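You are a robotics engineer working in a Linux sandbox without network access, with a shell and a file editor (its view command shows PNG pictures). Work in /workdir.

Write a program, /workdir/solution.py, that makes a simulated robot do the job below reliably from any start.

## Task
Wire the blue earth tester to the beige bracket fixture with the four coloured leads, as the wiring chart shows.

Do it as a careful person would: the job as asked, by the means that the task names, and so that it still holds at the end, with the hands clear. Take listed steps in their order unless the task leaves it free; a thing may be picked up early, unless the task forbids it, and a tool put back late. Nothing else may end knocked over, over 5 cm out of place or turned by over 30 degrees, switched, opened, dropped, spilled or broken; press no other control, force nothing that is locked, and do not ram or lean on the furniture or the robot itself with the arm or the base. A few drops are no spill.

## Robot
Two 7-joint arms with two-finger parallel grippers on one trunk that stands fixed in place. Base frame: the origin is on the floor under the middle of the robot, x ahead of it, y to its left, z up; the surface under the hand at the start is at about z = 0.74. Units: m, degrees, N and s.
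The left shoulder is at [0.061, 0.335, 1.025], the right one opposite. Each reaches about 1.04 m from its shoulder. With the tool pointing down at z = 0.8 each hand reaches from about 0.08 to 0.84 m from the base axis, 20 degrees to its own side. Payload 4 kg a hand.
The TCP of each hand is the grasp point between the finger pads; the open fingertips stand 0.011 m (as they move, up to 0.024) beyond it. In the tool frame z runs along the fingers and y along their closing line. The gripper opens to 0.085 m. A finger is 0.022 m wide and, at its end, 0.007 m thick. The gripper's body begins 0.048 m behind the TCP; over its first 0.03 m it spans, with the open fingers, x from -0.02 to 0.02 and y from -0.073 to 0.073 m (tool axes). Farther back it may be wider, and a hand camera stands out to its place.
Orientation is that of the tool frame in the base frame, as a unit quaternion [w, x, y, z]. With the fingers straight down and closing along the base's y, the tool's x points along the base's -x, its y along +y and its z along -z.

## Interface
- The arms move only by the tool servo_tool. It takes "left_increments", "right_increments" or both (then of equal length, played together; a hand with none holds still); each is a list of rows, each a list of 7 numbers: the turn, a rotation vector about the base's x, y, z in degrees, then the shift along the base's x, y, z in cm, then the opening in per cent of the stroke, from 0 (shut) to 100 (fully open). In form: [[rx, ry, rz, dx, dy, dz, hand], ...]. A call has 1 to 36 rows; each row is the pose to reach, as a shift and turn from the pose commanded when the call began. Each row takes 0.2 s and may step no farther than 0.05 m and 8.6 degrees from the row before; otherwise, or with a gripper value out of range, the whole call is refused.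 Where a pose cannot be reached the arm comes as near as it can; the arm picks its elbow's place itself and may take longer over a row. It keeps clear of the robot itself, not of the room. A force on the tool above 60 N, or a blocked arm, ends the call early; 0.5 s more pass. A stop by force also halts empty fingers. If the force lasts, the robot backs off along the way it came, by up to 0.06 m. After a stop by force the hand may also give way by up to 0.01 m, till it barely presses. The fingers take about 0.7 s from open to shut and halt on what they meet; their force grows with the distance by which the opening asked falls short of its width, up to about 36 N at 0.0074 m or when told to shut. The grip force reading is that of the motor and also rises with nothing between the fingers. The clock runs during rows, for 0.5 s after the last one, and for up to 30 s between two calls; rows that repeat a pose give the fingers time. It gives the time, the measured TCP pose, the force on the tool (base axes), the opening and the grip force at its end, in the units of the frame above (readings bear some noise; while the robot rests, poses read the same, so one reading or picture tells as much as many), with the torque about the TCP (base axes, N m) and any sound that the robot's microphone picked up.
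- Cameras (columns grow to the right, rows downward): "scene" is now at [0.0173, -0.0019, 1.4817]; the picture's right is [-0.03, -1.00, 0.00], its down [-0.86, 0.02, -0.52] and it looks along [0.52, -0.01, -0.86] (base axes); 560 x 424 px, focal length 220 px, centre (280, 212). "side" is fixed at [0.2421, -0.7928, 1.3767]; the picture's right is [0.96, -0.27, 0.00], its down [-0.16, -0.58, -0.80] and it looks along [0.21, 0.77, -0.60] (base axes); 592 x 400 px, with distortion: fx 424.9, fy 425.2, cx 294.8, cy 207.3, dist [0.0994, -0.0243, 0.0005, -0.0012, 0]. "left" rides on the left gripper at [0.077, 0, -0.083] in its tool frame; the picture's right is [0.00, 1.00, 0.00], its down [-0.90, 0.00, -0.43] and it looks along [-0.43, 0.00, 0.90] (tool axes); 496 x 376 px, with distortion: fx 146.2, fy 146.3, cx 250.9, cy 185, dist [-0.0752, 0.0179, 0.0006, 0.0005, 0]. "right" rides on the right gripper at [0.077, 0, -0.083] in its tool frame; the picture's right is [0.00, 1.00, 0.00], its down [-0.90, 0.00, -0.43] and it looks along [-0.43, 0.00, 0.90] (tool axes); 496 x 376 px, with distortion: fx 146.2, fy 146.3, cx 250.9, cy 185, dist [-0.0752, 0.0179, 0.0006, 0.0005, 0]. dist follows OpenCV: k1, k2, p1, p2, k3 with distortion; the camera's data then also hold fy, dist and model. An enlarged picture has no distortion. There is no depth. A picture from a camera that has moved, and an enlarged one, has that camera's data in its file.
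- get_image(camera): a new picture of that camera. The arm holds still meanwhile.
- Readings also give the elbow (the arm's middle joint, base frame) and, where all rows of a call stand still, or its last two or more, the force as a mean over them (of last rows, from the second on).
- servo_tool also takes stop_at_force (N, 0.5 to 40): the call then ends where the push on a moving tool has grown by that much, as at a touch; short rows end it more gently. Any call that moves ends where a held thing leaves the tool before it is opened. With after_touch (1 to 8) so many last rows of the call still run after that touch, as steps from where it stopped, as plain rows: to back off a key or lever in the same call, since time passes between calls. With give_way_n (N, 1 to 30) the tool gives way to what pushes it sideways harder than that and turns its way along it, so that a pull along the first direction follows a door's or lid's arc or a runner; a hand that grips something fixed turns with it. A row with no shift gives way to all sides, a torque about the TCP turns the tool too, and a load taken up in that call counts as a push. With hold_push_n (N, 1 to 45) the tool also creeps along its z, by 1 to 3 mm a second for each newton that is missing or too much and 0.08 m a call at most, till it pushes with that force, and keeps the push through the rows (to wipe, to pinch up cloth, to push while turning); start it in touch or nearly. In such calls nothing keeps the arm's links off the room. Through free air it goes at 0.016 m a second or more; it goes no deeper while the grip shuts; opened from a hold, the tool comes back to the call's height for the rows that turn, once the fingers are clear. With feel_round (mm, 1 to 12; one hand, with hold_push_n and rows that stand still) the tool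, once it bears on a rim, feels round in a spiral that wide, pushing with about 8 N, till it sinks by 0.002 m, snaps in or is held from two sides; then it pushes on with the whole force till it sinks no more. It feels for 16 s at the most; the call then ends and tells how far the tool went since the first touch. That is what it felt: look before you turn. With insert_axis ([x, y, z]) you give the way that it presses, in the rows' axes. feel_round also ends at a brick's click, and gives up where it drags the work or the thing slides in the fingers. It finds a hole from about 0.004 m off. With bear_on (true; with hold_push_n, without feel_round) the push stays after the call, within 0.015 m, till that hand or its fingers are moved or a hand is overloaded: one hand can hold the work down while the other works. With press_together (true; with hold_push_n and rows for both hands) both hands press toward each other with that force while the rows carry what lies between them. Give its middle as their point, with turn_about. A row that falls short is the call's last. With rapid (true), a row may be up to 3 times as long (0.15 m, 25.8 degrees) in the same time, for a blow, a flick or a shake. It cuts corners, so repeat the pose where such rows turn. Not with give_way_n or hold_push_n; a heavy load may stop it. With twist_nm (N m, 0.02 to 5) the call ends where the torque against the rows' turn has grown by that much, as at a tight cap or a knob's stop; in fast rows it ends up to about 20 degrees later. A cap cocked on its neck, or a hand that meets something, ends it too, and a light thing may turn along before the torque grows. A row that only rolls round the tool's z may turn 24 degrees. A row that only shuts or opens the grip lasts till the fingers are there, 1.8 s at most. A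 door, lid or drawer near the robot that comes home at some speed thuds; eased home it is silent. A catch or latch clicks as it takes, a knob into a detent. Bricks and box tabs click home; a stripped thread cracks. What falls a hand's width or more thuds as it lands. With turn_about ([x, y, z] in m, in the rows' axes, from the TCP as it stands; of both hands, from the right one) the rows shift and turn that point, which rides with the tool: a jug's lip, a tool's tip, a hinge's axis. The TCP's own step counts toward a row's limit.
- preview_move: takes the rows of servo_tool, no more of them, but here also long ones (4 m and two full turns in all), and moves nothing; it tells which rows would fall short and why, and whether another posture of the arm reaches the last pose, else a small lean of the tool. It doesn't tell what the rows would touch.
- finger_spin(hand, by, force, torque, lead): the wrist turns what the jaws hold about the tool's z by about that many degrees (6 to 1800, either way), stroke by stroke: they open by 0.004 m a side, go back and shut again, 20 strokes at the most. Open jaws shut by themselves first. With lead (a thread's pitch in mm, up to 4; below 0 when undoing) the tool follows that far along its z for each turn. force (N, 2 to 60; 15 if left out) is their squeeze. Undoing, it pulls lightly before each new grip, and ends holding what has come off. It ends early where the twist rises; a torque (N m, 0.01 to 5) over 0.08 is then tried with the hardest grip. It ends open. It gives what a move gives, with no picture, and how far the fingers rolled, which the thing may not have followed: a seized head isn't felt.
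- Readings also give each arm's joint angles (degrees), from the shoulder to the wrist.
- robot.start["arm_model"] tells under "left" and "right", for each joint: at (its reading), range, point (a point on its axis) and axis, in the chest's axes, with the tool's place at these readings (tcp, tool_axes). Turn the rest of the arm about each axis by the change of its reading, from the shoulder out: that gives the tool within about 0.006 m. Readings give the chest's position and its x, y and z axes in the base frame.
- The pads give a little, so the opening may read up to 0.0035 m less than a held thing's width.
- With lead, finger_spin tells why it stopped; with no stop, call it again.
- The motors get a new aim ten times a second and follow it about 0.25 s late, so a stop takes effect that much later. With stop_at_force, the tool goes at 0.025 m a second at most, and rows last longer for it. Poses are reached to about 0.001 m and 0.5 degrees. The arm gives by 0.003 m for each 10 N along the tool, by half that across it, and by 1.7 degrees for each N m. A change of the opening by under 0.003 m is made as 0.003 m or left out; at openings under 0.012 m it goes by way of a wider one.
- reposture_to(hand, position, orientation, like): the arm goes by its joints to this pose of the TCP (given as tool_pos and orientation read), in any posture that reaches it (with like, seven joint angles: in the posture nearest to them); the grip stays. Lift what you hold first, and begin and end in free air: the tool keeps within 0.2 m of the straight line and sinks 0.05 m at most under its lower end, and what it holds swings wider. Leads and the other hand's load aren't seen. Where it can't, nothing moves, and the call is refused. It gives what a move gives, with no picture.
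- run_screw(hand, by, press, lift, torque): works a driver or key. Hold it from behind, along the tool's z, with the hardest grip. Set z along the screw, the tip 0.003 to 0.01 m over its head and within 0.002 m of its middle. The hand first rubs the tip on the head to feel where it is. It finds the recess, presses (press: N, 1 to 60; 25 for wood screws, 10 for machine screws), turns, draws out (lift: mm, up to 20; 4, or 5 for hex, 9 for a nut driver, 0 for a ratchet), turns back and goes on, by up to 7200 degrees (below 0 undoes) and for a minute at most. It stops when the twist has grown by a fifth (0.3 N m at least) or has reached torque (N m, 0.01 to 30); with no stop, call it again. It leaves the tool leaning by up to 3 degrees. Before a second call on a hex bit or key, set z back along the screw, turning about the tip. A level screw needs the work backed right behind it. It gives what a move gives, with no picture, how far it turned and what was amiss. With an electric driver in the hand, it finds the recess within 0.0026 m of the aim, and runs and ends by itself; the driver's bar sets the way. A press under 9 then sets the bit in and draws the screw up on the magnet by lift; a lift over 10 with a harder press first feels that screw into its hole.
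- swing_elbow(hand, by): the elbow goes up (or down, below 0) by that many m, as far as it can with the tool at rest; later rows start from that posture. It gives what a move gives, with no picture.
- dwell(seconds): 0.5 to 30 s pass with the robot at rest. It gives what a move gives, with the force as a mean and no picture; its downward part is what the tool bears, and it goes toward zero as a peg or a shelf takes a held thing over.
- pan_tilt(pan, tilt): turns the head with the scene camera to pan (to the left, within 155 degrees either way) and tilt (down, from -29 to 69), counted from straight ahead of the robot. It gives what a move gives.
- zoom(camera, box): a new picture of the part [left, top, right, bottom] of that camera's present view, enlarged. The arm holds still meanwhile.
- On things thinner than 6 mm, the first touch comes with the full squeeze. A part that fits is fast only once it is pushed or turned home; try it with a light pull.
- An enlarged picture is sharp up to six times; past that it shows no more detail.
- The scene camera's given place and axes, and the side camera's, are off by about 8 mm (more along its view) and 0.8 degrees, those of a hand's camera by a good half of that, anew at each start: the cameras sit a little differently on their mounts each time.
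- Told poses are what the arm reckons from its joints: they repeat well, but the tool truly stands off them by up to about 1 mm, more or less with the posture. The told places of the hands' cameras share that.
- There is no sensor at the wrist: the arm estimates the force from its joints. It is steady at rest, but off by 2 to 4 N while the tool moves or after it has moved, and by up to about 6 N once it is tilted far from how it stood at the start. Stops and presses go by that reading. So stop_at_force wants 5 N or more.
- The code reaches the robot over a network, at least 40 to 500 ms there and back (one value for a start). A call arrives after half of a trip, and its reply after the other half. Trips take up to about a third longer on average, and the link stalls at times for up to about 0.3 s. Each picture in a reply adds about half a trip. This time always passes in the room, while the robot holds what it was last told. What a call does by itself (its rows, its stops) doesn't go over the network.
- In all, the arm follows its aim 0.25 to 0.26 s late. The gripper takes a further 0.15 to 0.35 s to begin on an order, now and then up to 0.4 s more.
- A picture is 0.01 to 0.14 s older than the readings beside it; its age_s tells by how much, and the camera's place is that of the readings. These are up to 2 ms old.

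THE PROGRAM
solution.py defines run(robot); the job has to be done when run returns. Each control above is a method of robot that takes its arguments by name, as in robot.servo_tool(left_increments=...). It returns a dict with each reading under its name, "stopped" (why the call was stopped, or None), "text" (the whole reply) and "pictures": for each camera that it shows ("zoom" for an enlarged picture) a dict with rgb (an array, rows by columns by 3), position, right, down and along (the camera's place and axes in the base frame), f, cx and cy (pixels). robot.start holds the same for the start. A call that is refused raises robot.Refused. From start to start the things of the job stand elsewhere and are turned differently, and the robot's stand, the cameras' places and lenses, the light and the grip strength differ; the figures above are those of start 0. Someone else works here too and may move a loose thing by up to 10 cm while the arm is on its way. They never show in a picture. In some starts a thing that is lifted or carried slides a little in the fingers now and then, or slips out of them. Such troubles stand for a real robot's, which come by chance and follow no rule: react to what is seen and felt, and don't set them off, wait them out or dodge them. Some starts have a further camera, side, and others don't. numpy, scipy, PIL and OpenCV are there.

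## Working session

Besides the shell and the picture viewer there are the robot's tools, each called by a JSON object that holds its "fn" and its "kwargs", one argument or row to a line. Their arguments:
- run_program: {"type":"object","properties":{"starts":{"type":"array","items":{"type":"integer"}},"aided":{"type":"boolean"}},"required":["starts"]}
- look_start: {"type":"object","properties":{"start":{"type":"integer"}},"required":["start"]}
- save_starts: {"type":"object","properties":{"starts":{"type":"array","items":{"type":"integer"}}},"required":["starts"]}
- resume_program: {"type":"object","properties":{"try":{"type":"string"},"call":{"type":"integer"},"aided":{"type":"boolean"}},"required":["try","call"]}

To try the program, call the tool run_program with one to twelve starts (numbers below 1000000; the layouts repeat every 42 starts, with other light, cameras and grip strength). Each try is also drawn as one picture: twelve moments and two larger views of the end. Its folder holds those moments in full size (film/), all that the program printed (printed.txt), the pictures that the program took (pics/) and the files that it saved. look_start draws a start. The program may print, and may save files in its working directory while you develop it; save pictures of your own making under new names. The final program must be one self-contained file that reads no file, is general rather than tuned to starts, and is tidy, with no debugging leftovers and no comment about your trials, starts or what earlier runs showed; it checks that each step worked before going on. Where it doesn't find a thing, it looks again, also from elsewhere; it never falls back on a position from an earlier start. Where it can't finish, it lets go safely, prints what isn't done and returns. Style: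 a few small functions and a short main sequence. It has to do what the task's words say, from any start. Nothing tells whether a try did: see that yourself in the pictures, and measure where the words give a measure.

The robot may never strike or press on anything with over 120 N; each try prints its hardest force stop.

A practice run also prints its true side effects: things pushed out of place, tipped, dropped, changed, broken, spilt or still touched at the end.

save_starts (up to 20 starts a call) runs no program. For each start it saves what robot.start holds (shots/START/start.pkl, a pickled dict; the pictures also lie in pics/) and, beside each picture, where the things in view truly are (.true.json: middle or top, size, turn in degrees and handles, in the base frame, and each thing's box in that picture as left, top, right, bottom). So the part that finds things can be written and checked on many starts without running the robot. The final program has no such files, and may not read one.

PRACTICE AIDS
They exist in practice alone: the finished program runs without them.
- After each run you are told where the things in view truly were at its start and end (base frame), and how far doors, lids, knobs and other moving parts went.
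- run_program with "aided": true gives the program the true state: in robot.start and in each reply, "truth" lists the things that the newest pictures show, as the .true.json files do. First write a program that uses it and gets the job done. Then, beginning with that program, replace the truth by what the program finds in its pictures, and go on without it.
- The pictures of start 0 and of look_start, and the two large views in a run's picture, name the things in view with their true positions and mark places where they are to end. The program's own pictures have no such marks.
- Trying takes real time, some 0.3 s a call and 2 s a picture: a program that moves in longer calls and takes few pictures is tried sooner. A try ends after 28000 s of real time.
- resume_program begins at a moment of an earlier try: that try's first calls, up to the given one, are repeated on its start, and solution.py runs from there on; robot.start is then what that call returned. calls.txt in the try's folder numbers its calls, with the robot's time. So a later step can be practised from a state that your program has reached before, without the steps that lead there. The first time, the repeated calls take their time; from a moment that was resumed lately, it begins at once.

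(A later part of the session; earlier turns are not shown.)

View /workdir/view/a.png

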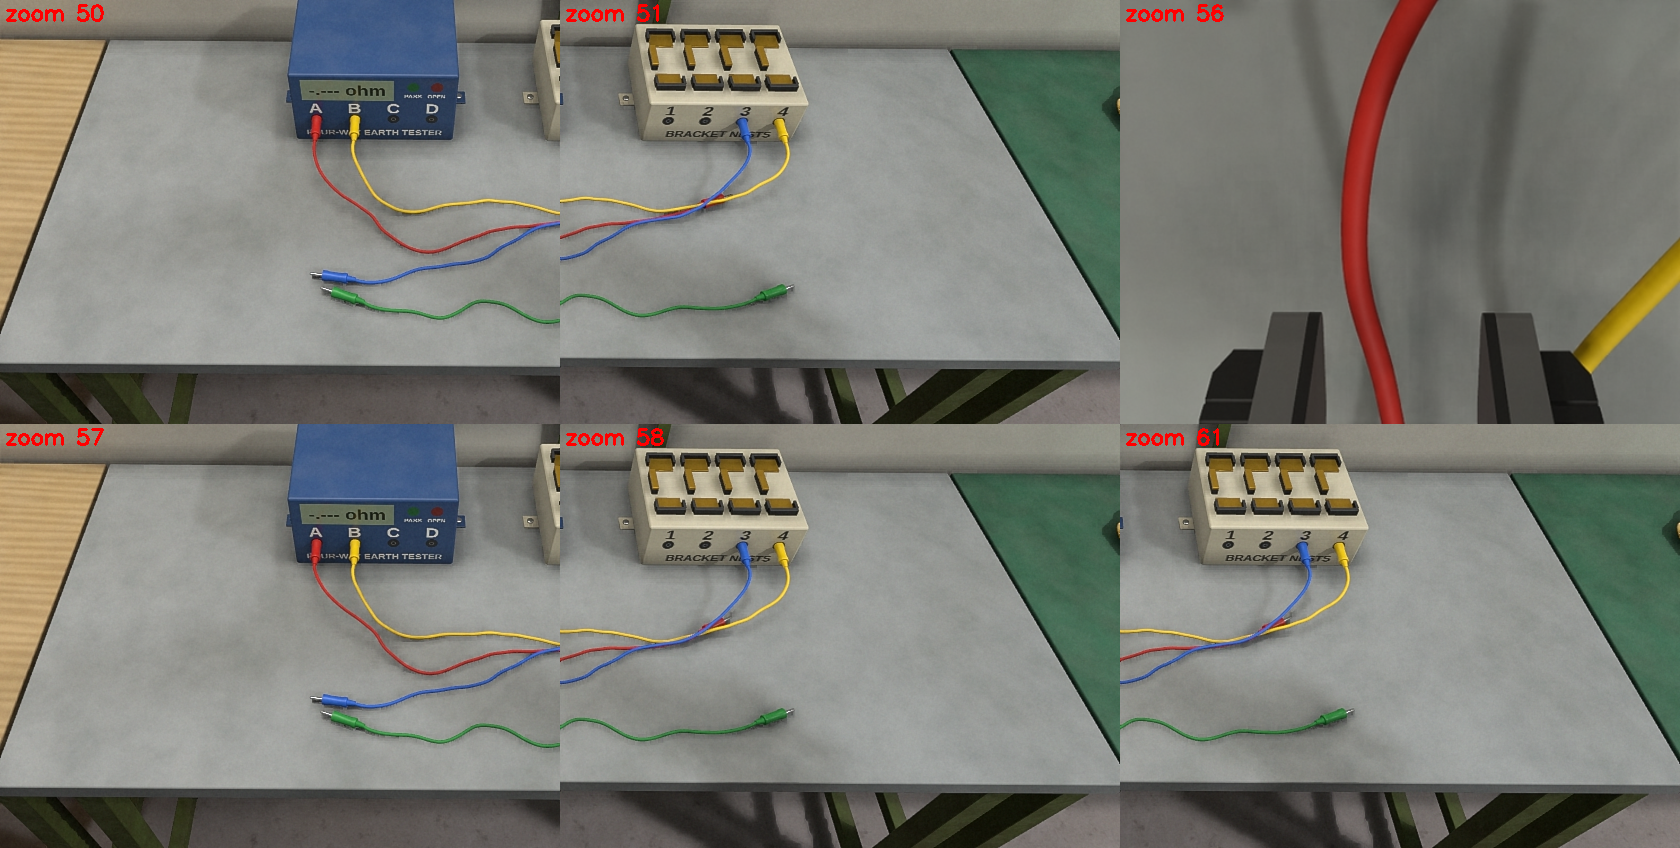

